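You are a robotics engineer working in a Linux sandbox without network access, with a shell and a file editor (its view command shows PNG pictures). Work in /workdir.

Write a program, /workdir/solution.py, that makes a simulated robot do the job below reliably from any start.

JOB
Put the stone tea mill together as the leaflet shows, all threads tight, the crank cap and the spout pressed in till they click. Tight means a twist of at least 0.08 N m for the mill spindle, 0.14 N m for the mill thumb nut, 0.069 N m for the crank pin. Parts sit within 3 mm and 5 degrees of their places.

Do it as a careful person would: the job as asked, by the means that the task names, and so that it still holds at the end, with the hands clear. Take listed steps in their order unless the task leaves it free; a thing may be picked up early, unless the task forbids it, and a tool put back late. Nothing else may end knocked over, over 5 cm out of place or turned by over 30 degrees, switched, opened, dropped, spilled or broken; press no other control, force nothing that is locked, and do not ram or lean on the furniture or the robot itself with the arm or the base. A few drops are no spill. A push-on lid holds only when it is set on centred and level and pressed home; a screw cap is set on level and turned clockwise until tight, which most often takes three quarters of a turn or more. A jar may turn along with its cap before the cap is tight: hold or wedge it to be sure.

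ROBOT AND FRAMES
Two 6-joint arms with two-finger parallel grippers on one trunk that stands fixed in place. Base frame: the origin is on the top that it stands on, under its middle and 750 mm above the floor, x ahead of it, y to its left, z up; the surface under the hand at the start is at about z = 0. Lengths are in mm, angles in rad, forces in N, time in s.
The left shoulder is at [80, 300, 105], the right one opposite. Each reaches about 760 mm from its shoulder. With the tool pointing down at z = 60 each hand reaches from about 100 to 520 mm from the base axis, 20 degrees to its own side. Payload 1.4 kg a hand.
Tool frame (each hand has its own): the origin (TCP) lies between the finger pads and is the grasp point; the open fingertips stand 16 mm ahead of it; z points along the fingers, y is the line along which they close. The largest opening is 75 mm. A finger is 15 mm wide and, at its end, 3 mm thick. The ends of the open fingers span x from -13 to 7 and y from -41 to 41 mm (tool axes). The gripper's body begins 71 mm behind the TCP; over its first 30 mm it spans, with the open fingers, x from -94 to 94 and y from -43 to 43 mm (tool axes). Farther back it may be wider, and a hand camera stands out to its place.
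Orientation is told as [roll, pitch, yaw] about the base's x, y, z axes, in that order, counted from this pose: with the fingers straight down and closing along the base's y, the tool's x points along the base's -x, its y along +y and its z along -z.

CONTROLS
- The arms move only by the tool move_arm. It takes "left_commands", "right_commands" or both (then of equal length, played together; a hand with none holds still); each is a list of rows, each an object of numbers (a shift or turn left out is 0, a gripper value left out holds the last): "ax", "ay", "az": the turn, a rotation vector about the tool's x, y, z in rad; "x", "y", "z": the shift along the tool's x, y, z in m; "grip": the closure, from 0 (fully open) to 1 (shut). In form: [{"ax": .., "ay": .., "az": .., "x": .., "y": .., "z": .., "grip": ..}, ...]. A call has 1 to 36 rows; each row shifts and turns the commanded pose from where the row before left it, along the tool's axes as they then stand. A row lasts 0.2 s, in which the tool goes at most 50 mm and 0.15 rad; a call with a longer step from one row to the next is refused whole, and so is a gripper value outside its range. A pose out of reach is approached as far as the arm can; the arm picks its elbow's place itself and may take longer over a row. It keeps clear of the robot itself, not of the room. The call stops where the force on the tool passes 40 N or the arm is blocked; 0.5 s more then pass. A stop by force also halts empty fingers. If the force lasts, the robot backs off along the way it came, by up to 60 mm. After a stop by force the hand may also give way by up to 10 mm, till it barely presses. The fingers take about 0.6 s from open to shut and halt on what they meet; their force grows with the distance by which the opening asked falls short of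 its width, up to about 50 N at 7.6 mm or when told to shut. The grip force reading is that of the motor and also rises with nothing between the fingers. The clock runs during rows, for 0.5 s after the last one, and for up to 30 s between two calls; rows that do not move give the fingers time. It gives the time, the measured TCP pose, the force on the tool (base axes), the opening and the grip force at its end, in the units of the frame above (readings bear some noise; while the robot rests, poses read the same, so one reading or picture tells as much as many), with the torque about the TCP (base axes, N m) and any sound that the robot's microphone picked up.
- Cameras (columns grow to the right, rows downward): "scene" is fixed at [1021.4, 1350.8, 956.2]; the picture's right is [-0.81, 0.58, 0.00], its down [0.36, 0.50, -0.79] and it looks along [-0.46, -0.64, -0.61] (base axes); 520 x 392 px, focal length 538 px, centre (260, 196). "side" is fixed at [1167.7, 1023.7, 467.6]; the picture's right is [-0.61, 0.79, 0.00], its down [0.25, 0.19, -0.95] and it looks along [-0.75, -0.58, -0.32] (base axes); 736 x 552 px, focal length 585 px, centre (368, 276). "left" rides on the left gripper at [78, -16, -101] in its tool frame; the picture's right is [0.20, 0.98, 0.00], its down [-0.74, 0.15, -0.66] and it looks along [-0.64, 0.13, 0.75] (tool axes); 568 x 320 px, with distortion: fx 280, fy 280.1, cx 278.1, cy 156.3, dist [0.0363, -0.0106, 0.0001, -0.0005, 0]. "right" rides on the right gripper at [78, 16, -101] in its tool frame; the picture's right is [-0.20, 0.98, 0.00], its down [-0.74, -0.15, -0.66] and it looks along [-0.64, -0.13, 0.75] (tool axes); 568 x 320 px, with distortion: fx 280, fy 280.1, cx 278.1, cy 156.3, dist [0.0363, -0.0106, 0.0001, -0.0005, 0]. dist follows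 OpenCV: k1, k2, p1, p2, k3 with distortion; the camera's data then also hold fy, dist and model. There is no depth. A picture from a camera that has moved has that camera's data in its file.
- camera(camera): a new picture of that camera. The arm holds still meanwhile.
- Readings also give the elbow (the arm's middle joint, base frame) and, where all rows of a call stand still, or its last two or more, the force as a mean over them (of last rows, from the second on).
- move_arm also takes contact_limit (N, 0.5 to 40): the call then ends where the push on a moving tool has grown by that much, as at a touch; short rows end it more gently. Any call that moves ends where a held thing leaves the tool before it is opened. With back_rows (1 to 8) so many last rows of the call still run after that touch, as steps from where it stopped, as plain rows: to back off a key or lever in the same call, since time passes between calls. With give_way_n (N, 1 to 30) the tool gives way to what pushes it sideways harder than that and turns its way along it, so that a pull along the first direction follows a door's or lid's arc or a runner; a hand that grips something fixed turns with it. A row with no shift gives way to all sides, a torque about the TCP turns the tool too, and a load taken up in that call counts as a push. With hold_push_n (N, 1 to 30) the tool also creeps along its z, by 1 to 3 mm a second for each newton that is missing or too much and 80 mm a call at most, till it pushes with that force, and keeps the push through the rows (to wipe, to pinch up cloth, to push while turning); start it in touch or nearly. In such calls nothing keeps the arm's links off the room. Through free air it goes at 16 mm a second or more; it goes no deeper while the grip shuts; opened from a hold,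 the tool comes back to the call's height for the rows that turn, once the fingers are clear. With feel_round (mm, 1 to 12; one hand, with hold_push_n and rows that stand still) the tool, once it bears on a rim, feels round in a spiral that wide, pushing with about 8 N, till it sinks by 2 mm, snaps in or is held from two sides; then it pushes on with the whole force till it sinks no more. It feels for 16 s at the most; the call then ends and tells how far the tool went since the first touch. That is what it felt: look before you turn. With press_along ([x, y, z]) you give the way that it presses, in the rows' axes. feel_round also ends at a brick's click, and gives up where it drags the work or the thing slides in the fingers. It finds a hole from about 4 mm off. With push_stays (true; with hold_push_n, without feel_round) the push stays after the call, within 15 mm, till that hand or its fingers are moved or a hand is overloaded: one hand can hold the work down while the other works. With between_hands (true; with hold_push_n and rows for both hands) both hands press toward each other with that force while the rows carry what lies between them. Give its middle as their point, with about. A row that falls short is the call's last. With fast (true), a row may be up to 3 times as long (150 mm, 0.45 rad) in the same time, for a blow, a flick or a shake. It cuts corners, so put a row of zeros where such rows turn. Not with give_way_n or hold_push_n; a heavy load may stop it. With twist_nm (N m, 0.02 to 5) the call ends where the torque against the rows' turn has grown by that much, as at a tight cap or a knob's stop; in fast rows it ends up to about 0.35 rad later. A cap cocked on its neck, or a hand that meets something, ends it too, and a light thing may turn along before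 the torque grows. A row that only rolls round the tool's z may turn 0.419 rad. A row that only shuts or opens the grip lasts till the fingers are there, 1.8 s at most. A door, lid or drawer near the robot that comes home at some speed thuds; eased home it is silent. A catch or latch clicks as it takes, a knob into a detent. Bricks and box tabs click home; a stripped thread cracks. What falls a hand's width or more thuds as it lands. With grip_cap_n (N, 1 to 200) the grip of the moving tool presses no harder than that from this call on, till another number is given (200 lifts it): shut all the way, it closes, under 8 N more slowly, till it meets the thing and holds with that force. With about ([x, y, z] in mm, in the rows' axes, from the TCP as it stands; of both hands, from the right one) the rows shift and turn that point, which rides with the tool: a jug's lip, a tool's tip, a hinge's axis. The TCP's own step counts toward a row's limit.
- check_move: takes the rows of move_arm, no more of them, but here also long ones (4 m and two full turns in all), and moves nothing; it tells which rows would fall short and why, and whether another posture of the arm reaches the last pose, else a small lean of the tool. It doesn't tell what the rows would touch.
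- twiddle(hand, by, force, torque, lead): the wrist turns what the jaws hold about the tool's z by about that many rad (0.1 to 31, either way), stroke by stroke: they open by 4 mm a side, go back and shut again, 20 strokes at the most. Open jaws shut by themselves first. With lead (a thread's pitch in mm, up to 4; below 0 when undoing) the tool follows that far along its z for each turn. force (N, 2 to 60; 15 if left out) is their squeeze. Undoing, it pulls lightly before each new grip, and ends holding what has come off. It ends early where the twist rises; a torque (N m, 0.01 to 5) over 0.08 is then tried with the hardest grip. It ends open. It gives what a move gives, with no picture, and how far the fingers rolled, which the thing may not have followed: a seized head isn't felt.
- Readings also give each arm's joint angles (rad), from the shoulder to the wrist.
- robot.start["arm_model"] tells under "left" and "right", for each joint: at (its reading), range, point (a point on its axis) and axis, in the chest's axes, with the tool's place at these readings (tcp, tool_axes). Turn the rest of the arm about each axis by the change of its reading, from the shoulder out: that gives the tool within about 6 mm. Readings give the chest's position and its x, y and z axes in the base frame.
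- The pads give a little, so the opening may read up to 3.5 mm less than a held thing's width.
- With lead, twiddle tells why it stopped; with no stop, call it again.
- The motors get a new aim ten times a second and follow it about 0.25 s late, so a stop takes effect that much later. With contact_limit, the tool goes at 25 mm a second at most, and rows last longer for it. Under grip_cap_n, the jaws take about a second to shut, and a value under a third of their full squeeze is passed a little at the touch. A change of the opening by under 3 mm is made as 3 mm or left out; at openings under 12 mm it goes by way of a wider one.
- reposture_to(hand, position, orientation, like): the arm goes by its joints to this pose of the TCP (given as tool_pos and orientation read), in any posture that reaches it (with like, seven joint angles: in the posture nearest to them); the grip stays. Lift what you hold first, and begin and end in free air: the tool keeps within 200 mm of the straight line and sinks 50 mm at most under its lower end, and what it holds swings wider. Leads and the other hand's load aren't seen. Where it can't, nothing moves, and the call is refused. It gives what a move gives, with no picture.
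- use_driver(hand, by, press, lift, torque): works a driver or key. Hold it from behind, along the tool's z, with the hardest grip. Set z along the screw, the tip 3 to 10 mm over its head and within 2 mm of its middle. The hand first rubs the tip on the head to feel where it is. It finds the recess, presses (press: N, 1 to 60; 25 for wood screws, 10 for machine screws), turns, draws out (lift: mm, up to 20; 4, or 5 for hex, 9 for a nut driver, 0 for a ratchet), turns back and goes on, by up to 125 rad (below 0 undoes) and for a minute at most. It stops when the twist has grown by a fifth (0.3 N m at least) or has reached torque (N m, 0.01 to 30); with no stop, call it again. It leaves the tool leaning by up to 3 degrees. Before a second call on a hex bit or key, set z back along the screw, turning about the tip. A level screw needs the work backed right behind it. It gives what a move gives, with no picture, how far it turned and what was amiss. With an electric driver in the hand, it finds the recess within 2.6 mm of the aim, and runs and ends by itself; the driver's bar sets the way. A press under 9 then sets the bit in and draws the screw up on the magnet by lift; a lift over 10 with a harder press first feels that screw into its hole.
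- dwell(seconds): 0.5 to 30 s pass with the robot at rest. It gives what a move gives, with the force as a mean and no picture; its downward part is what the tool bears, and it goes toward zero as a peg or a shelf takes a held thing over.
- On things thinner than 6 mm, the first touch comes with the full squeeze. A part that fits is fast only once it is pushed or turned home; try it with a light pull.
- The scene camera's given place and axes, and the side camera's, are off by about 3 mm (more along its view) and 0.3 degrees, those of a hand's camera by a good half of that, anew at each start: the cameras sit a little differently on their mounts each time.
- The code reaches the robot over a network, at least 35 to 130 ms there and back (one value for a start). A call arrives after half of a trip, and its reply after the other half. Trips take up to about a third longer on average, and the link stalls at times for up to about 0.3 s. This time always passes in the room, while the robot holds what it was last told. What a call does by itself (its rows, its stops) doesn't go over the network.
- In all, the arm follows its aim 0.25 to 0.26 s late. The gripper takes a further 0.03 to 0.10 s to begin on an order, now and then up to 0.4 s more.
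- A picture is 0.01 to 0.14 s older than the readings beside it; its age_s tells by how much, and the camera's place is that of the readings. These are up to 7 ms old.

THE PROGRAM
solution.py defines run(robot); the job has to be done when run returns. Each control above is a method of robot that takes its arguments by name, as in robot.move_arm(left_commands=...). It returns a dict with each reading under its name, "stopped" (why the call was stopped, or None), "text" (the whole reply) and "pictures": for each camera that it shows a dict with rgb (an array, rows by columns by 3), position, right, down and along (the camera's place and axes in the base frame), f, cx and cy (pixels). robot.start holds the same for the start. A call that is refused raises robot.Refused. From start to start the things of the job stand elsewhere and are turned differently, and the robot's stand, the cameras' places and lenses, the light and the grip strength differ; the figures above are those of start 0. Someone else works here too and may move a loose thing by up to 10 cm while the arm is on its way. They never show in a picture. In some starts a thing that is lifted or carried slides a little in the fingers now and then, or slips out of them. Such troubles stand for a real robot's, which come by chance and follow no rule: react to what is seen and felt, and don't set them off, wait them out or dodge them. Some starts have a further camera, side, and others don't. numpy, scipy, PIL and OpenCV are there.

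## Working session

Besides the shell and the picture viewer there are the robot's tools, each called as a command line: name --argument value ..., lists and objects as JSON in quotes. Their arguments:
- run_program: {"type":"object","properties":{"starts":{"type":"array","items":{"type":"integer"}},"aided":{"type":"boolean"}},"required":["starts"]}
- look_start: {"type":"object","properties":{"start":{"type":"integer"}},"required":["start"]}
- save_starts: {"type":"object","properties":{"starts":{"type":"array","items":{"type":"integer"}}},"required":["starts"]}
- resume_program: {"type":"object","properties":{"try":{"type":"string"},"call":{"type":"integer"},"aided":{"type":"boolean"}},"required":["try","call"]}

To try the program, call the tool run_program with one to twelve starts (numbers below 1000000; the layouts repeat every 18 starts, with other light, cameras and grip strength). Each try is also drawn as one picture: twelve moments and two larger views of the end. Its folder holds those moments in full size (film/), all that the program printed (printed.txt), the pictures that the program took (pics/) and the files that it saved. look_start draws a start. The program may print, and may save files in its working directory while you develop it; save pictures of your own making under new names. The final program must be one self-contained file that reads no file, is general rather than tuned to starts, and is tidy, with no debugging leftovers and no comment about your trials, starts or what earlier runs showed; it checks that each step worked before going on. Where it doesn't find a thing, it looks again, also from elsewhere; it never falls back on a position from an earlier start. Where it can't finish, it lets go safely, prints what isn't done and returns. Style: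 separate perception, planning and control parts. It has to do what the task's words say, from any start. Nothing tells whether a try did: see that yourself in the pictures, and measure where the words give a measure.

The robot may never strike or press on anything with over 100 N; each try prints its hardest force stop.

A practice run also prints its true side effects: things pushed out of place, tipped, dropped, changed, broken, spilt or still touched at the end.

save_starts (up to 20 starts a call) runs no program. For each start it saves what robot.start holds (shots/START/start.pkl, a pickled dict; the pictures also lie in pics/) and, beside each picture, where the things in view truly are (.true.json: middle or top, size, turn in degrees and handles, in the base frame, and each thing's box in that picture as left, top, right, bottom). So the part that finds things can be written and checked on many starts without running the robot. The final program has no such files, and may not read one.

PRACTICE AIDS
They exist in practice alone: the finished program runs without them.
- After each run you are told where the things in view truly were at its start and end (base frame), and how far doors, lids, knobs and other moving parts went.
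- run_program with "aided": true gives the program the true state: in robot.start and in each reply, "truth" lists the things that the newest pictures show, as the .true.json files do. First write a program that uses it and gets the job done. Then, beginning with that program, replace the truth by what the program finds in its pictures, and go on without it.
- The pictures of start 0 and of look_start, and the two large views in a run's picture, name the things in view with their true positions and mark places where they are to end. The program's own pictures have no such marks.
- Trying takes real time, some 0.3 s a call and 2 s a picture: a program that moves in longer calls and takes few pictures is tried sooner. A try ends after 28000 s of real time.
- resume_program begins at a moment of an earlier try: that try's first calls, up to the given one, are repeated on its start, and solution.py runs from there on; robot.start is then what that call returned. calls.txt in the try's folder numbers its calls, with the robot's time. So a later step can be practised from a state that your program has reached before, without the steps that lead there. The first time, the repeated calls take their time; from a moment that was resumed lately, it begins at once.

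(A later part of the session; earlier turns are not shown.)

run_program --starts '[72,73,74,75,76,77,78,79,80,81,82,83]'

```text
start 72: the program ran to its end; ended at 1258 s after 781 calls; force stops 0; side effects: none; picture: runs/019_start72/film.png
truly, at the start (base frame, mm): mill base middle [278.0, 500.0, 55.0], turned 89.0 degrees; brass sleeve middle [271.0, 318.0, 30.0], turned 93.0 degrees; runner stone middle [468.0, 688.0, 23.0], turned -112.0 degrees; crank grip middle [339.0, 321.0, 32.0], turned 93.0 degrees; copper hopper middle [117.0, 558.0, 25.0], turned 119.0 degrees; hopper lid middle [203.0, 826.0, 17.0], turned 74.0 degrees; powder bowl middle [517.0, 156.0, 17.0], turned 88.0 degrees; powder sieve middle [415.0, 155.0, 9.0], turned 69.0 degrees; mill spindle middle [275.0, 250.0, 40.0], turned 93.0 degrees; mill thumb nut middle [410.0, 256.0, 18.0], turned 93.0 degrees; crank pin middle [343.0, 253.0, 43.0], turned 93.0 degrees; crank cap middle [407.0, 324.0, 18.0], turned 93.0 degrees; bamboo spout middle [462.0, 421.0, 9.0], turned 103.0 degrees; paper cup middle [388.0, -285.0, 76.0], turned 101.0 degrees; peg board middle [341.0, 287.0, 10.0], turned 93.0 degrees; paper cup middle [397.0, -53.0, 73.0], turned 102.0 degrees
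truly, at the end (base frame, mm): mill base middle [240.0, 497.0, 55.0], turned 109.0 degrees; brass sleeve middle [253.0, 459.0, 120.0], turned 108.0 degrees; runner stone middle [260.0, 438.0, 123.0], turned 109.0 degrees; crank grip middle [279.0, 385.0, 160.0], turned 55.0 degrees; copper hopper middle [253.0, 460.0, 157.0], turned 107.0 degrees; hopper lid middle [254.0, 460.0, 192.0], turned 46.0 degrees; powder bowl middle [212.0, 578.0, 29.0], turned -117.0 degrees; powder sieve middle [212.0, 578.0, 48.0], turned -122.0 degrees; mill spindle middle [253.0, 459.0, 130.0], turned 139.0 degrees; mill thumb nut middle [253.0, 459.0, 156.0], turned 153.0 degrees; crank pin middle [279.0, 384.0, 159.0], turned 138.0 degrees; crank cap middle [279.0, 384.0, 191.0], turned 99.0 degrees; bamboo spout middle [226.0, 537.0, 73.0], turned 108.0 degrees; paper cup middle [388.0, -292.0, 73.0], turned 100.0 degrees; peg board middle [338.0, 288.0, 10.0], turned 93.0 degrees; paper cup middle [397.0, -53.0, 73.0], turned 102.0 degrees
The mill is put together.

start 73: the program ran to its end; ended at 1414 s after 916 calls; force stops 0; side effects: none; picture: runs/019_start73/film.png
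truly, at the start (base frame, mm): mill base middle [315.0, -73.0, 55.0], turned -93.0 degrees; brass sleeve middle [320.0, 112.0, 30.0], turned -89.0 degrees; runner stone middle [229.0, -313.0, 23.0], turned 96.0 degrees; crank grip middle [252.0, 111.0, 32.0], turned -89.0 degrees; copper hopper middle [506.0, -213.0, 25.0], turned -112.0 degrees; hopper lid middle [441.0, -339.0, 17.0], turned -107.0 degrees; powder bowl middle [75.0, 122.0, 17.0], turned -107.0 degrees; powder sieve middle [169.0, 262.0, 9.0], turned -106.0 degrees; mill spindle middle [319.0, 180.0, 40.0], turned -89.0 degrees; mill thumb nut middle [183.0, 177.0, 18.0], turned -89.0 degrees; crank pin middle [251.0, 179.0, 43.0], turned -89.0 degrees; crank cap middle [184.0, 109.0, 18.0], turned -89.0 degrees; bamboo spout middle [178.0, -129.0, 9.0], turned -115.0 degrees; peg board middle [251.0, 145.0, 10.0], turned -89.0 degrees; paper cup middle [203.0, 453.0, 73.0], turned -78.0 degrees; leaflet middle [665.0, -126.0, 133.0], turned -89.0 degrees
truly, at the end (base frame, mm): mill base middle [315.0, -73.0, 55.0], turned -93.0 degrees; brass sleeve middle [317.0, -33.0, 120.0], turned -94.0 degrees; runner stone middle [319.0, -10.0, 123.0], turned -94.0 degrees; crank grip middle [323.0, 47.0, 160.0], turned -81.0 degrees; copper hopper middle [317.0, -33.0, 157.0], turned -85.0 degrees; hopper lid middle [316.0, -33.0, 192.0], turned -65.0 degrees; powder bowl middle [310.0, -156.0, 29.0], turned -135.0 degrees; powder sieve middle [311.0, -156.0, 48.0], turned -143.0 degrees; mill spindle middle [317.0, -33.0, 130.0], turned -109.0 degrees; mill thumb nut middle [318.0, -33.0, 156.0], turned -123.0 degrees; crank pin middle [324.0, 47.0, 159.0], turned -107.0 degrees; crank cap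 middle [324.0, 47.0, 191.0], turned -92.0 degrees; bamboo spout middle [313.0, -114.0, 73.0], turned -93.0 degrees; paper cup middle [203.0, 453.0, 73.0], turned -78.0 degrees; paper cup middle [212.0, 692.0, 73.0], turned -80.0 degrees; peg board middle [251.0, 144.0, 10.0], turned -89.0 degrees
TROUBLE crank cap | the crank cap lies otherwise than planned | call 566 in inner.bring.pick.reach_for
TROUBLE crank cap | the crank cap isn't where it was | call 570 in inner.bring.pick.reach_for.look
TROUBLE powder sieve | the powder sieve doesn't go on the powder bowl | call 789 in inner.bring.set_on
TROUBLE bamboo spout | the right arm stopped in row 6 (right hand): the held thing left the tool; the commanded pose is now the measu | call 854 in inner.bring.set_on.travel
The mill is put together.

start 74: the program ran to its end; ended at 1439 s after 820 calls; force stops 0; side effects: none; picture: runs/019_start74/film.png
truly, at the start (base frame, mm): mill base middle [257.0, -131.0, 55.0], turned -89.0 degrees; brass sleeve middle [262.0, 50.0, 30.0], turned -93.0 degrees; runner stone middle [170.0, -370.0, 23.0], turned 89.0 degrees; crank grip middle [194.0, 54.0, 32.0], turned -93.0 degrees; copper hopper middle [357.0, -342.0, 25.0], turned -74.0 degrees; hopper lid middle [352.0, -463.0, 17.0], turned -58.0 degrees; powder bowl middle [21.0, 138.0, 17.0], turned -127.0 degrees; powder sieve middle [182.0, 249.0, 9.0], turned -115.0 degrees; mill spindle middle [266.0, 118.0, 40.0], turned -93.0 degrees; mill thumb nut middle [130.0, 125.0, 18.0], turned -93.0 degrees; crank pin middle [198.0, 122.0, 43.0], turned -93.0 degrees; crank cap middle [127.0, 57.0, 18.0], turned -93.0 degrees; bamboo spout middle [58.0, -122.0, 9.0], turned -112.0 degrees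; paper cup middle [153.0, 403.0, 73.0], turned -78.0 degrees; leaflet middle [578.0, -85.0, 133.0], turned -90.0 degrees; peg board middle [196.0, 88.0, 10.0], turned -93.0 degrees
truly, at the end (base frame, mm): mill base middle [257.0, -131.0, 55.0], turned -89.0 degrees; brass sleeve middle [256.0, -91.0, 120.0], turned -104.0 degrees; runner stone middle [256.0, -69.0, 123.0], turned -88.0 degrees; crank grip middle [253.0, -11.0, 160.0], turned -28.0 degrees; copper hopper middle [256.0, -91.0, 157.0], turned -13.0 degrees; hopper lid middle [256.0, -90.0, 192.0], turned 18.0 degrees; powder bowl middle [260.0, -215.0, 29.0], turned 162.0 degrees; powder sieve middle [260.0, -214.0, 48.0], turned -124.0 degrees; mill spindle middle [257.0, -91.0, 130.0], turned -119.0 degrees; mill thumb nut middle [257.0, -91.0, 156.0], turned -134.0 degrees; crank pin middle [253.0, -11.0, 159.0], turned -102.0 degrees; crank cap middle [253.0, -11.0, 191.0], turned -119.0 degrees; bamboo spout middle [259.0, -173.0, 73.0], turned -88.0 degrees; paper cup middle [153.0, 403.0, 73.0], turned -78.0 degrees; paper cup middle [162.0, 642.0, 73.0], turned -80.0 degrees
TROUBLE powder sieve | the powder sieve isn't where it was | call 740 in inner.bring.pick.reach_for.look
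The mill is put together.

start 75: the program ran to its end; ended at 1598 s after 919 calls; force stops 0; side effects: none; picture: runs/019_start75/film.png
truly, at the start (base frame, mm): mill base middle [279.0, 495.0, 55.0], turned 89.0 degrees; brass sleeve middle [275.0, 304.0, 30.0], turned 92.0 degrees; runner stone middle [425.0, 747.0, 23.0], turned -117.0 degrees; crank grip middle [343.0, 306.0, 32.0], turned 92.0 degrees; copper hopper middle [131.0, 655.0, 25.0], turned 101.0 degrees; hopper lid middle [167.0, 811.0, 17.0], turned 109.0 degrees; powder bowl middle [471.0, 155.0, 17.0], turned 85.0 degrees; powder sieve middle [318.0, 122.0, 9.0], turned 120.0 degrees; mill spindle middle [277.0, 236.0, 40.0], turned 92.0 degrees; mill thumb nut middle [413.0, 239.0, 18.0], turned 92.0 degrees; crank pin middle [345.0, 238.0, 43.0], turned 92.0 degrees; crank cap middle [411.0, 307.0, 18.0], turned 92.0 degrees; bamboo spout middle [430.0, 470.0, 9.0], turned 69.0 degrees; paper cup middle [391.0, -292.0, 73.0], turned 89.0 degrees; peg board middle [344.0, 272.0, 10.0], turned 92.0 degrees; paper cup middle [397.0, -53.0, 73.0], turned 102.0 degrees
truly, at the end (base frame, mm): mill base middle [279.0, 495.0, 55.0], turned 89.0 degrees; brass sleeve middle [279.0, 454.0, 120.0], turned 90.0 degrees; runner stone middle [277.0, 432.0, 123.0], turned 87.0 degrees; crank grip middle [274.0, 375.0, 160.0], turned 122.0 degrees; copper hopper middle [279.0, 455.0, 157.0], turned 70.0 degrees; hopper lid middle [279.0, 455.0, 192.0], turned 64.0 degrees; powder bowl middle [280.0, 579.0, 29.0], turned -140.0 degrees; powder sieve middle [280.0, 579.0, 48.0], turned -87.0 degrees; mill spindle middle [279.0, 455.0, 130.0], turned 120.0 degrees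; mill thumb nut middle [279.0, 455.0, 156.0], turned 149.0 degrees; crank pin middle [274.0, 375.0, 159.0], turned 115.0 degrees; crank cap middle [274.0, 375.0, 191.0], turned 107.0 degrees; bamboo spout middle [279.0, 536.0, 73.0], turned 91.0 degrees; paper cup middle [391.0, -292.0, 73.0], turned 89.0 degrees; peg board middle [342.0, 272.0, 10.0], turned 91.0 degrees; paper cup middle [397.0, -53.0, 73.0], turned 102.0 degrees
TROUBLE runner stone | the left arm stopped in row 5 (left hand): the held thing left the tool; the commanded pose is now the measure | call 216 in inner.bring.set_on.travel
TROUBLE runner stone | the left arm stopped in row 10 (left hand): the held thing left the tool; the commanded pose is now the measur | call 231 in inner.bring.pick.lift
TROUBLE bamboo spout | the bamboo spout isn't where it was | call 849 in inner.bring.pick.reach_for.look
The mill is put together.

start 76: the program ran to its end; ended at 1236 s after 753 calls; force stops 0; side effects: none; picture: runs/019_start76/film.png
truly, at the start (base frame, mm): mill base middle [278.0, 576.0, 55.0], turned 89.0 degrees; brass sleeve middle [277.0, 404.0, 30.0], turned 89.0 degrees; runner stone middle [379.0, 850.0, 23.0], turned -106.0 degrees; crank grip middle [345.0, 403.0, 32.0], turned 89.0 degrees; copper hopper middle [136.0, 787.0, 25.0], turned 53.0 degrees; hopper lid middle [147.0, 906.0, 17.0], turned 101.0 degrees; powder bowl middle [447.0, 238.0, 17.0], turned 116.0 degrees; powder sieve middle [335.0, 254.0, 9.0], turned 89.0 degrees; mill spindle middle [275.0, 336.0, 40.0], turned 89.0 degrees; mill thumb nut middle [411.0, 334.0, 18.0], turned 89.0 degrees; crank pin middle [343.0, 335.0, 43.0], turned 89.0 degrees; crank cap middle [413.0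, 402.0, 18.0], turned 89.0 degrees; bamboo spout middle [444.0, 541.0, 9.0], turned 110.0 degrees; paper cup middle [388.0, -192.0, 73.0], turned 100.0 degrees; peg board middle [344.0, 369.0, 10.0], turned 89.0 degrees; paper cup middle [397.0, 47.0, 73.0], turned 102.0 degrees
truly, at the end (base frame, mm): mill base middle [190.0, 553.0, 55.0], turned 133.0 degrees; brass sleeve middle [218.0, 524.0, 120.0], turned 131.0 degrees; runner stone middle [233.0, 508.0, 123.0], turned 133.0 degrees; crank grip middle [272.0, 466.0, 160.0], turned 87.0 degrees; copper hopper middle [218.0, 525.0, 157.0], turned 65.0 degrees; hopper lid middle [219.0, 525.0, 192.0], turned 112.0 degrees; powder bowl middle [132.0, 616.0, 29.0], turned -71.0 degrees; powder sieve middle [132.0, 616.0, 48.0], turned -108.0 degrees; mill spindle middle [217.0, 524.0, 130.0], turned 149.0 degrees; mill thumb nut middle [217.0, 524.0, 156.0], turned 178.0 degrees; crank pin middle [272.0, 466.0, 159.0], turned 147.0 degrees; crank cap middle [272.0, 466.0, 191.0], turned 146.0 degrees; bamboo spout middle [162.0, 583.0, 73.0], turned 134.0 degrees; peg board middle [342.0, 370.0, 10.0], turned 89.0 degrees; paper cup middle [388.0, -192.0, 73.0], turned 100.0 degrees; paper cup middle [397.0, 47.0, 73.0], turned 102.0 degrees
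The mill is put together.

start 77: the program ran to its end; ended at 1228 s after 781 calls; force stops 0; side effects: none; picture: runs/019_start77/film.png
truly, at the start (base frame, mm): mill base middle [281.0, 568.0, 55.0], turned 94.0 degrees; brass sleeve middle [270.0, 389.0, 30.0], turned 90.0 degrees; runner stone middle [375.0, 833.0, 23.0], turned -112.0 degrees; crank grip middle [338.0, 389.0, 32.0], turned 90.0 degrees; copper hopper middle [102.0, 700.0, 25.0], turned 117.0 degrees; hopper lid middle [193.0, 828.0, 17.0], turned 102.0 degrees; powder bowl middle [402.0, 239.0, 17.0], turned 110.0 degrees; powder sieve middle [316.0, 202.0, 9.0], turned 82.0 degrees; mill spindle middle [270.0, 321.0, 40.0], turned 90.0 degrees; mill thumb nut middle [406.0, 321.0, 18.0], turned 90.0 degrees; crank pin middle [338.0, 321.0, 43.0], turned 90.0 degrees; crank cap middle [406.0, 389.0, 18.0], turned 90.0 degrees; bamboo spout middle [470.0, 546.0, 9.0], turned 76.0 degrees; paper cup middle [388.0, -192.0, 73.0], turned 100.0 degrees; peg board middle [338.0, 355.0, 10.0], turned 90.0 degrees; paper cup middle [397.0, 47.0, 73.0], turned 102.0 degrees
truly, at the end (base frame, mm): mill base middle [234.0, 555.0, 55.0], turned 118.0 degrees; brass sleeve middle [253.0, 520.0, 120.0], turned 116.0 degrees; runner stone middle [263.0, 500.0, 123.0], turned 117.0 degrees; crank grip middle [289.0, 449.0, 160.0], turned 61.0 degrees; copper hopper middle [253.0, 520.0, 157.0], turned 99.0 degrees; hopper lid middle [254.0, 519.0, 192.0], turned 100.0 degrees; powder bowl middle [194.0, 630.0, 29.0], turned -100.0 degrees; powder sieve middle [193.0, 630.0, 48.0], turned -114.0 degrees; mill spindle middle [253.0, 520.0, 130.0], turned 149.0 degrees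; mill thumb nut middle [253.0, 520.0, 156.0], turned 164.0 degrees; crank pin middle [289.0, 449.0, 159.0], turned 142.0 degrees; crank cap middle [289.0, 449.0, 191.0], turned 135.0 degrees; bamboo spout middle [214.0, 591.0, 73.0], turned 118.0 degrees; peg board middle [337.0, 354.0, 10.0], turned 90.0 degrees; paper cup middle [388.0, -192.0, 73.0], turned 100.0 degrees; paper cup middle [397.0, 47.0, 73.0], turned 102.0 degrees
The mill is put together.

start 78: the program ran to its end; ended at 446 s after 238 calls; force stops 0; side effects: mill runner is still touched; picture: runs/019_start78/film.png
truly, at the start (base frame, mm): mill base middle [304.0, 593.0, 55.0], turned 92.0 degrees; brass sleeve middle [286.0, 411.0, 30.0], turned 84.0 degrees; runner stone middle [461.0, 833.0, 23.0], turned -69.0 degrees; crank grip middle [354.0, 404.0, 32.0], turned 84.0 degrees; copper hopper middle [91.0, 676.0, 25.0], turned 54.0 degrees; hopper lid middle [169.0, 817.0, 17.0], turned 93.0 degrees; powder bowl middle [430.0, 214.0, 17.0], turned 99.0 degrees; powder sieve middle [318.0, 237.0, 9.0], turned 88.0 degrees; mill spindle middle [279.0, 344.0, 40.0], turned 84.0 degrees; mill thumb nut middle [414.0, 330.0, 18.0], turned 84.0 degrees; crank pin middle [347.0, 337.0, 43.0], turned 84.0 degrees; crank cap middle [421.0, 397.0, 18.0], turned 84.0 degrees; bamboo spout middle [448.0, 583.0, 9.0], turned 126.0 degrees; paper cup middle [388.0, -192.0, 73.0], turned 100.0 degrees; peg board middle [350.0, 370.0, 10.0], turned 84.0 degrees; paper cup middle [397.0, 47.0, 73.0], turned 102.0 degrees
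truly, at the end (base frame, mm): mill base middle [305.0, 593.0, 55.0], turned 92.0 degrees; brass sleeve middle [306.0, 553.0, 120.0], turned 107.0 degrees; runner stone middle [354.0, 416.0, 314.0], turned -112.0 degrees; crank grip middle [353.0, 404.0, 32.0], turned 84.0 degrees; copper hopper middle [91.0, 676.0, 25.0], turned 54.0 degrees; hopper lid middle [169.0, 817.0, 17.0], turned 93.0 degrees; powder bowl middle [430.0, 214.0, 17.0], turned 99.0 degrees; powder sieve middle [318.0, 237.0, 9.0], turned 88.0 degrees; mill spindle middle [306.0, 553.0, 130.0], turned 107.0 degrees; mill thumb nut middle [414.0, 330.0, 18.0], turned 84.0 degrees; crank pin middle [346.0, 336.0, 43.0], turned 84.0 degrees; crank cap middle [421.0, 397.0, 18.0], turned 84.0 degrees; bamboo spout middle [448.0, 583.0, 9.0], turned 126.0 degrees; peg board middle [350.0, 370.0, 10.0], turned 84.0 degrees; paper cup middle [388.0, -192.0, 73.0], turned 100.0 degrees; paper cup middle [397.0, 47.0, 73.0], turned 102.0 degrees
TROUBLE runner stone | the left arm stopped in row 2 (left hand): the arm was blocked; the commanded pose is now the measured one | call 169 in inner.bring.pick.lift.go
   in recover: the left arm stopped in row 12 (left hand): the arm was blocked; the commanded pose is now the measured one
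TROUBLE runner stone | the runner stone has slipped | call 174 in inner.bring.set_on.look
TROUBLE runner stone | the runner stone has slipped | call 179 in inner.bring.set_on.look
TROUBLE runner stone | the runner stone has slipped | call 184 in inner.bring.set_on.look
TROUBLE runner stone | the runner stone has slipped | call 189 in inner.bring.set_on.look
TROUBLE runner stone | the runner stone has slipped | call 195 in inner.bring.set_on.look
TROUBLE runner stone | the runner stone has slipped | call 200 in inner.bring.set_on.look
TROUBLE runner stone | the runner stone has slipped | call 205 in inner.bring.set_on.look
TROUBLE runner stone | the runner stone has slipped | call 210 in inner.bring.set_on.look
TROUBLE runner stone | the runner stone has slipped | call 215 in inner.bring.set_on.look
TROUBLE runner stone | the runner stone has slipped | call 221 in inner.bring.set_on.look
TROUBLE runner stone | the runner stone has slipped | call 226 in inner.bring.set_on.look
TROUBLE runner stone | the runner stone has slipped | call 231 in inner.bring.set_on.look
Stopped at the runner stone: the runner stone has slipped.
Not fitted: runner stone, mill thumb nut, crank pin, crank grip, crank cap, copper hopper, hopper lid, powder bowl, powder sieve, bamboo spout.

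start 79: the program ran to its end; ended at 1203 s after 746 calls; force stops 0; side effects: none; picture: runs/019_start79/film.png
truly, at the start (base frame, mm): mill base middle [299.0, -403.0, 55.0], turned -93.0 degrees; brass sleeve middle [330.0, -189.0, 30.0], turned -90.0 degrees; runner stone middle [246.0, -647.0, 23.0], turned 88.0 degrees; crank grip middle [262.0, -189.0, 32.0], turned -90.0 degrees; copper hopper middle [503.0, -525.0, 25.0], turned -76.0 degrees; hopper lid middle [445.0, -619.0, 17.0], turned -124.0 degrees; powder bowl middle [199.0, -43.0, 17.0], turned -92.0 degrees; powder sieve middle [281.0, -29.0, 9.0], turned -95.0 degrees; mill spindle middle [330.0, -121.0, 40.0], turned -90.0 degrees; mill thumb nut middle [194.0, -121.0, 18.0], turned -90.0 degrees; crank pin middle [262.0, -121.0, 43.0], turned -90.0 degrees; crank cap middle [194.0, -189.0, 18.0], turned -90.0 degrees; bamboo spout middle [152.0, -475.0, 9.0], turned -64.0 degrees; paper cup middle [212.0, 392.0, 73.0], turned -80.0 degrees; peg board middle [262.0, -155.0, 10.0], turned -90.0 degrees; paper cup middle [203.0, 153.0, 73.0], turned -78.0 degrees
truly, at the end (base frame, mm): mill base middle [298.0, -403.0, 55.0], turned -93.0 degrees; brass sleeve middle [301.0, -364.0, 120.0], turned -139.0 degrees; runner stone middle [303.0, -341.0, 123.0], turned -94.0 degrees; crank grip middle [307.0, -284.0, 160.0], turned -103.0 degrees; copper hopper middle [302.0, -363.0, 157.0], turned -64.0 degrees; hopper lid middle [302.0, -363.0, 192.0], turned -97.0 degrees; powder bowl middle [293.0, -488.0, 29.0], turned 86.0 degrees; powder sieve middle [293.0, -489.0, 48.0], turned -133.0 degrees; mill spindle middle [301.0, -363.0, 130.0], turned -138.0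 degrees; mill thumb nut middle [301.0, -363.0, 156.0], turned 176.0 degrees; crank pin middle [307.0, -284.0, 159.0], turned -138.0 degrees; crank cap middle [307.0, -284.0, 191.0], turned -164.0 degrees; bamboo spout middle [296.0, -445.0, 73.0], turned -94.0 degrees; paper cup middle [212.0, 392.0, 73.0], turned -80.0 degrees; paper cup middle [203.0, 153.0, 73.0], turned -78.0 degrees; peg board middle [260.0, -156.0, 10.0], turned -90.0 degrees
TROUBLE powder sieve | the powder sieve isn't where it was | call 666 in inner.bring.pick.reach_for.look
The mill is put together.

start 80: the program ran to its end; ended at 1271 s after 821 calls; force stops 0; side effects: none; picture: runs/019_start80/film.png
truly, at the start (base frame, mm): mill base middle [296.0, -142.0, 55.0], turned -92.0 degrees; brass sleeve middle [317.0, 33.0, 30.0], turned -98.0 degrees; runner stone middle [197.0, -396.0, 23.0], turned 100.0 degrees; crank grip middle [250.0, 43.0, 32.0], turned -98.0 degrees; copper hopper middle [475.0, -289.0, 25.0], turned -106.0 degrees; hopper lid middle [420.0, -382.0, 17.0], turned -96.0 degrees; powder bowl middle [194.0, 248.0, 17.0], turned -67.0 degrees; powder sieve middle [282.0, 205.0, 9.0], turned -90.0 degrees; mill spindle middle [327.0, 101.0, 40.0], turned -98.0 degrees; mill thumb nut middle [192.0, 120.0, 18.0], turned -98.0 degrees; crank pin middle [260.0, 110.0, 43.0], turned -98.0 degrees; crank cap middle [183.0, 53.0, 18.0], turned -98.0 degrees; bamboo spout middle [157.0, -222.0, 9.0], turned -67.0 degrees; paper cup middle [203.0, 403.0, 73.0], turned -78.0 degrees; peg board middle [255.0, 77.0, 10.0], turned -98.0 degrees; leaflet middle [703.0, -127.0, 133.0], turned -88.0 degrees
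truly, at the end (base frame, mm): mill base middle [295.0, -143.0, 55.0], turned -92.0 degrees; brass sleeve middle [297.0, -103.0, 120.0], turned -108.0 degrees; runner stone middle [299.0, -80.0, 123.0], turned -93.0 degrees; crank grip middle [301.0, -22.0, 160.0], turned -60.0 degrees; copper hopper middle [297.0, -102.0, 157.0], turned -62.0 degrees; hopper lid middle [298.0, -102.0, 192.0], turned -37.0 degrees; powder bowl middle [293.0, -227.0, 29.0], turned -88.0 degrees; powder sieve middle [293.0, -227.0, 48.0], turned -92.0 degrees; mill spindle middle [297.0, -103.0, 130.0], turned -110.0 degrees; mill thumb nut middle [297.0, -103.0, 156.0], turned -123.0 degrees; crank pin middle [302.0, -22.0, 159.0], turned -119.0 degrees; crank cap middle [302.0, -22.0, 191.0], turned -121.0 degrees; bamboo spout middle [294.0, -184.0, 73.0], turned -92.0 degrees; paper cup middle [203.0, 403.0, 73.0], turned -78.0 degrees; paper cup middle [212.0, 642.0, 73.0], turned -80.0 degrees
TROUBLE copper hopper | the copper hopper isn't where it was | call 624 in inner.bring.pick.reach_for.look
The mill is put together.

start 81: the program ran to its end; ended at 1250 s after 797 calls; force stops 0; side effects: none; picture: runs/019_start81/film.png
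truly, at the start (base frame, mm): mill base middle [308.0, 574.0, 55.0], turned 91.0 degrees; brass sleeve middle [270.0, 389.0, 30.0], turned 90.0 degrees; runner stone middle [432.0, 839.0, 23.0], turned -115.0 degrees; crank grip middle [338.0, 389.0, 32.0], turned 90.0 degrees; copper hopper middle [137.0, 708.0, 25.0], turned 58.0 degrees; hopper lid middle [157.0, 875.0, 17.0], turned 113.0 degrees; powder bowl middle [404.0, 215.0, 17.0], turned 117.0 degrees; powder sieve middle [318.0, 245.0, 9.0], turned 90.0 degrees; mill spindle middle [270.0, 321.0, 40.0], turned 90.0 degrees; mill thumb nut middle [406.0, 321.0, 18.0], turned 90.0 degrees; crank pin middle [338.0, 321.0, 43.0], turned 90.0 degrees; crank cap middle [406.0, 389.0, 18.0], turned 90.0 degrees; bamboo spout middle [445.0, 550.0, 9.0], turned 116.0 degrees; paper cup middle [388.0, -192.0, 73.0], turned 100.0 degrees; peg board middle [338.0, 355.0, 10.0], turned 90.0 degrees; paper cup middle [397.0, 47.0, 73.0], turned 102.0 degrees
truly, at the end (base frame, mm): mill base middle [212.0, 560.0, 55.0], turned 135.0 degrees; brass sleeve middle [241.0, 532.0, 120.0], turned 133.0 degrees; runner stone middle [256.0, 516.0, 123.0], turned 135.0 degrees; crank grip middle [297.0, 476.0, 160.0], turned 105.0 degrees; copper hopper middle [241.0, 532.0, 157.0], turned 72.0 degrees; hopper lid middle [242.0, 533.0, 192.0], turned 126.0 degrees; powder bowl middle [153.0, 621.0, 29.0], turned -63.0 degrees; powder sieve middle [153.0, 621.0, 48.0], turned -105.0 degrees; mill spindle middle [240.0, 531.0, 130.0], turned 149.0 degrees; mill thumb nut middle [240.0, 531.0, 156.0], turned 180.0 degrees; crank pin middle [297.0, 476.0, 159.0], turned 160.0 degrees; crank cap middle [297.0, 476.0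, 191.0], turned 133.0 degrees; bamboo spout middle [183.0, 590.0, 73.0], turned 133.0 degrees; peg board middle [340.0, 352.0, 10.0], turned 90.0 degrees; paper cup middle [388.0, -192.0, 73.0], turned 100.0 degrees; paper cup middle [397.0, 47.0, 73.0], turned 102.0 degrees
The mill is put together.

start 82: the program ran to its end; ended at 1236 s after 759 calls; force stops 0; side effects: none; picture: runs/019_start82/film.png
truly, at the start (base frame, mm): mill base middle [313.0, -133.0, 55.0], turned -89.0 degrees; brass sleeve middle [315.0, 62.0, 30.0], turned -87.0 degrees; runner stone middle [205.0, -365.0, 23.0], turned 90.0 degrees; crank grip middle [247.0, 58.0, 32.0], turned -87.0 degrees; copper hopper middle [454.0, -244.0, 25.0], turned -111.0 degrees; hopper lid middle [488.0, -338.0, 17.0], turned -106.0 degrees; powder bowl middle [199.0, 227.0, 17.0], turned -106.0 degrees; powder sieve middle [282.0, 241.0, 9.0], turned -86.0 degrees; mill spindle middle [311.0, 129.0, 40.0], turned -87.0 degrees; mill thumb nut middle [175.0, 121.0, 18.0], turned -87.0 degrees; crank pin middle [243.0, 125.0, 43.0], turned -87.0 degrees; crank cap middle [180.0, 53.0, 18.0], turned -87.0 degrees; bamboo spout middle [158.0, -219.0, 9.0], turned -64.0 degrees; paper cup middle [203.0, 403.0, 73.0], turned -78.0 degrees; leaflet middle [666.0, -254.0, 133.0], turned -89.0 degrees; peg board middle [245.0, 91.0, 10.0], turned -87.0 degrees
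truly, at the end (base frame, mm): mill base middle [313.0, -133.0, 55.0], turned -89.0 degrees; brass sleeve middle [313.0, -93.0, 120.0], turned -89.0 degrees; runner stone middle [313.0, -70.0, 123.0], turned -90.0 degrees; crank grip middle [312.0, -13.0, 160.0], turned -95.0 degrees; copper hopper middle [313.0, -92.0, 157.0], turned -79.0 degrees; hopper lid middle [314.0, -92.0, 192.0], turned -60.0 degrees; powder bowl middle [315.0, -217.0, 29.0], turned -106.0 degrees; powder sieve middle [315.0, -216.0, 48.0], turned -100.0 degrees; mill spindle middle [313.0, -93.0, 130.0], turned -105.0 degrees; mill thumb nut middle [313.0, -93.0, 156.0], turned -119.0 degrees; crank pin middle [313.0, -13.0, 159.0], turned -102.0 degrees; crank cap middle [313.0, -13.0, 191.0], turned -113.0 degrees; bamboo spout middle [314.0, -175.0, 73.0], turned -89.0 degrees; paper cup middle [203.0, 403.0, 73.0], turned -78.0 degrees; paper cup middle [212.0, 642.0, 73.0], turned -80.0 degrees; leaflet middle [666.0, -254.0, 133.0], turned -89.0 degrees
The mill is put together.

start 83: the program ran to its end; ended at 1122 s after 710 calls; force stops 0; side effects: none; picture: runs/019_start83/film.png
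truly, at the start (base frame, mm): mill base middle [304.0, -397.0, 55.0], turned -89.0 degrees; brass sleeve middle [320.0, -187.0, 30.0], turned -88.0 degrees; runner stone middle [212.0, -672.0, 23.0], turned 63.0 degrees; crank grip middle [252.0, -189.0, 32.0], turned -88.0 degrees; copper hopper middle [451.0, -537.0, 25.0], turned -97.0 degrees; hopper lid middle [433.0, -705.0, 17.0], turned -78.0 degrees; powder bowl middle [157.0, -25.0, 17.0], turned -66.0 degrees; powder sieve middle [256.0, -1.0, 9.0], turned -94.0 degrees; mill spindle middle [317.0, -119.0, 40.0], turned -88.0 degrees; mill thumb nut middle [182.0, -124.0, 18.0], turned -88.0 degrees; crank pin middle [250.0, -121.0, 43.0], turned -88.0 degrees; crank cap middle [184.0, -192.0, 18.0], turned -88.0 degrees; bamboo spout middle [184.0, -435.0, 9.0], turned -88.0 degrees; paper cup middle [212.0, 392.0, 73.0], turned -80.0 degrees; peg board middle [251.0, -155.0, 10.0], turned -88.0 degrees; paper cup middle [203.0, 153.0, 73.0], turned -78.0 degrees
truly, at the end (base frame, mm): mill base middle [304.0, -397.0, 55.0], turned -89.0 degrees; brass sleeve middle [303.0, -356.0, 120.0], turned -119.0 degrees; runner stone middle [303.0, -334.0, 123.0], turned -89.0 degrees; crank grip middle [303.0, -276.0, 160.0], turned -96.0 degrees; copper hopper middle [303.0, -356.0, 157.0], turned -81.0 degrees; hopper lid middle [304.0, -356.0, 192.0], turned -47.0 degrees; powder bowl middle [306.0, -480.0, 29.0], turned 98.0 degrees; powder sieve middle [306.0, -480.0, 48.0], turned 87.0 degrees; mill spindle middle [303.0, -357.0, 130.0], turned -134.0 degrees; mill thumb nut middle [303.0, -357.0, 156.0], turned -133.0 degrees; crank pin middle [302.0, -277.0, 159.0], turned -130.0 degrees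; crank cap middle [302.0, -277.0, 191.0], turned -66.0 degrees; bamboo spout middle [305.0, -438.0, 73.0], turned -88.0 degrees; paper cup middle [212.0, 392.0, 73.0], turned -80.0 degrees; paper cup middle [203.0, 153.0, 73.0], turned -78.0 degrees; peg board middle [250.0, -156.0, 10.0], turned -88.0 degrees
The mill is put together.
```

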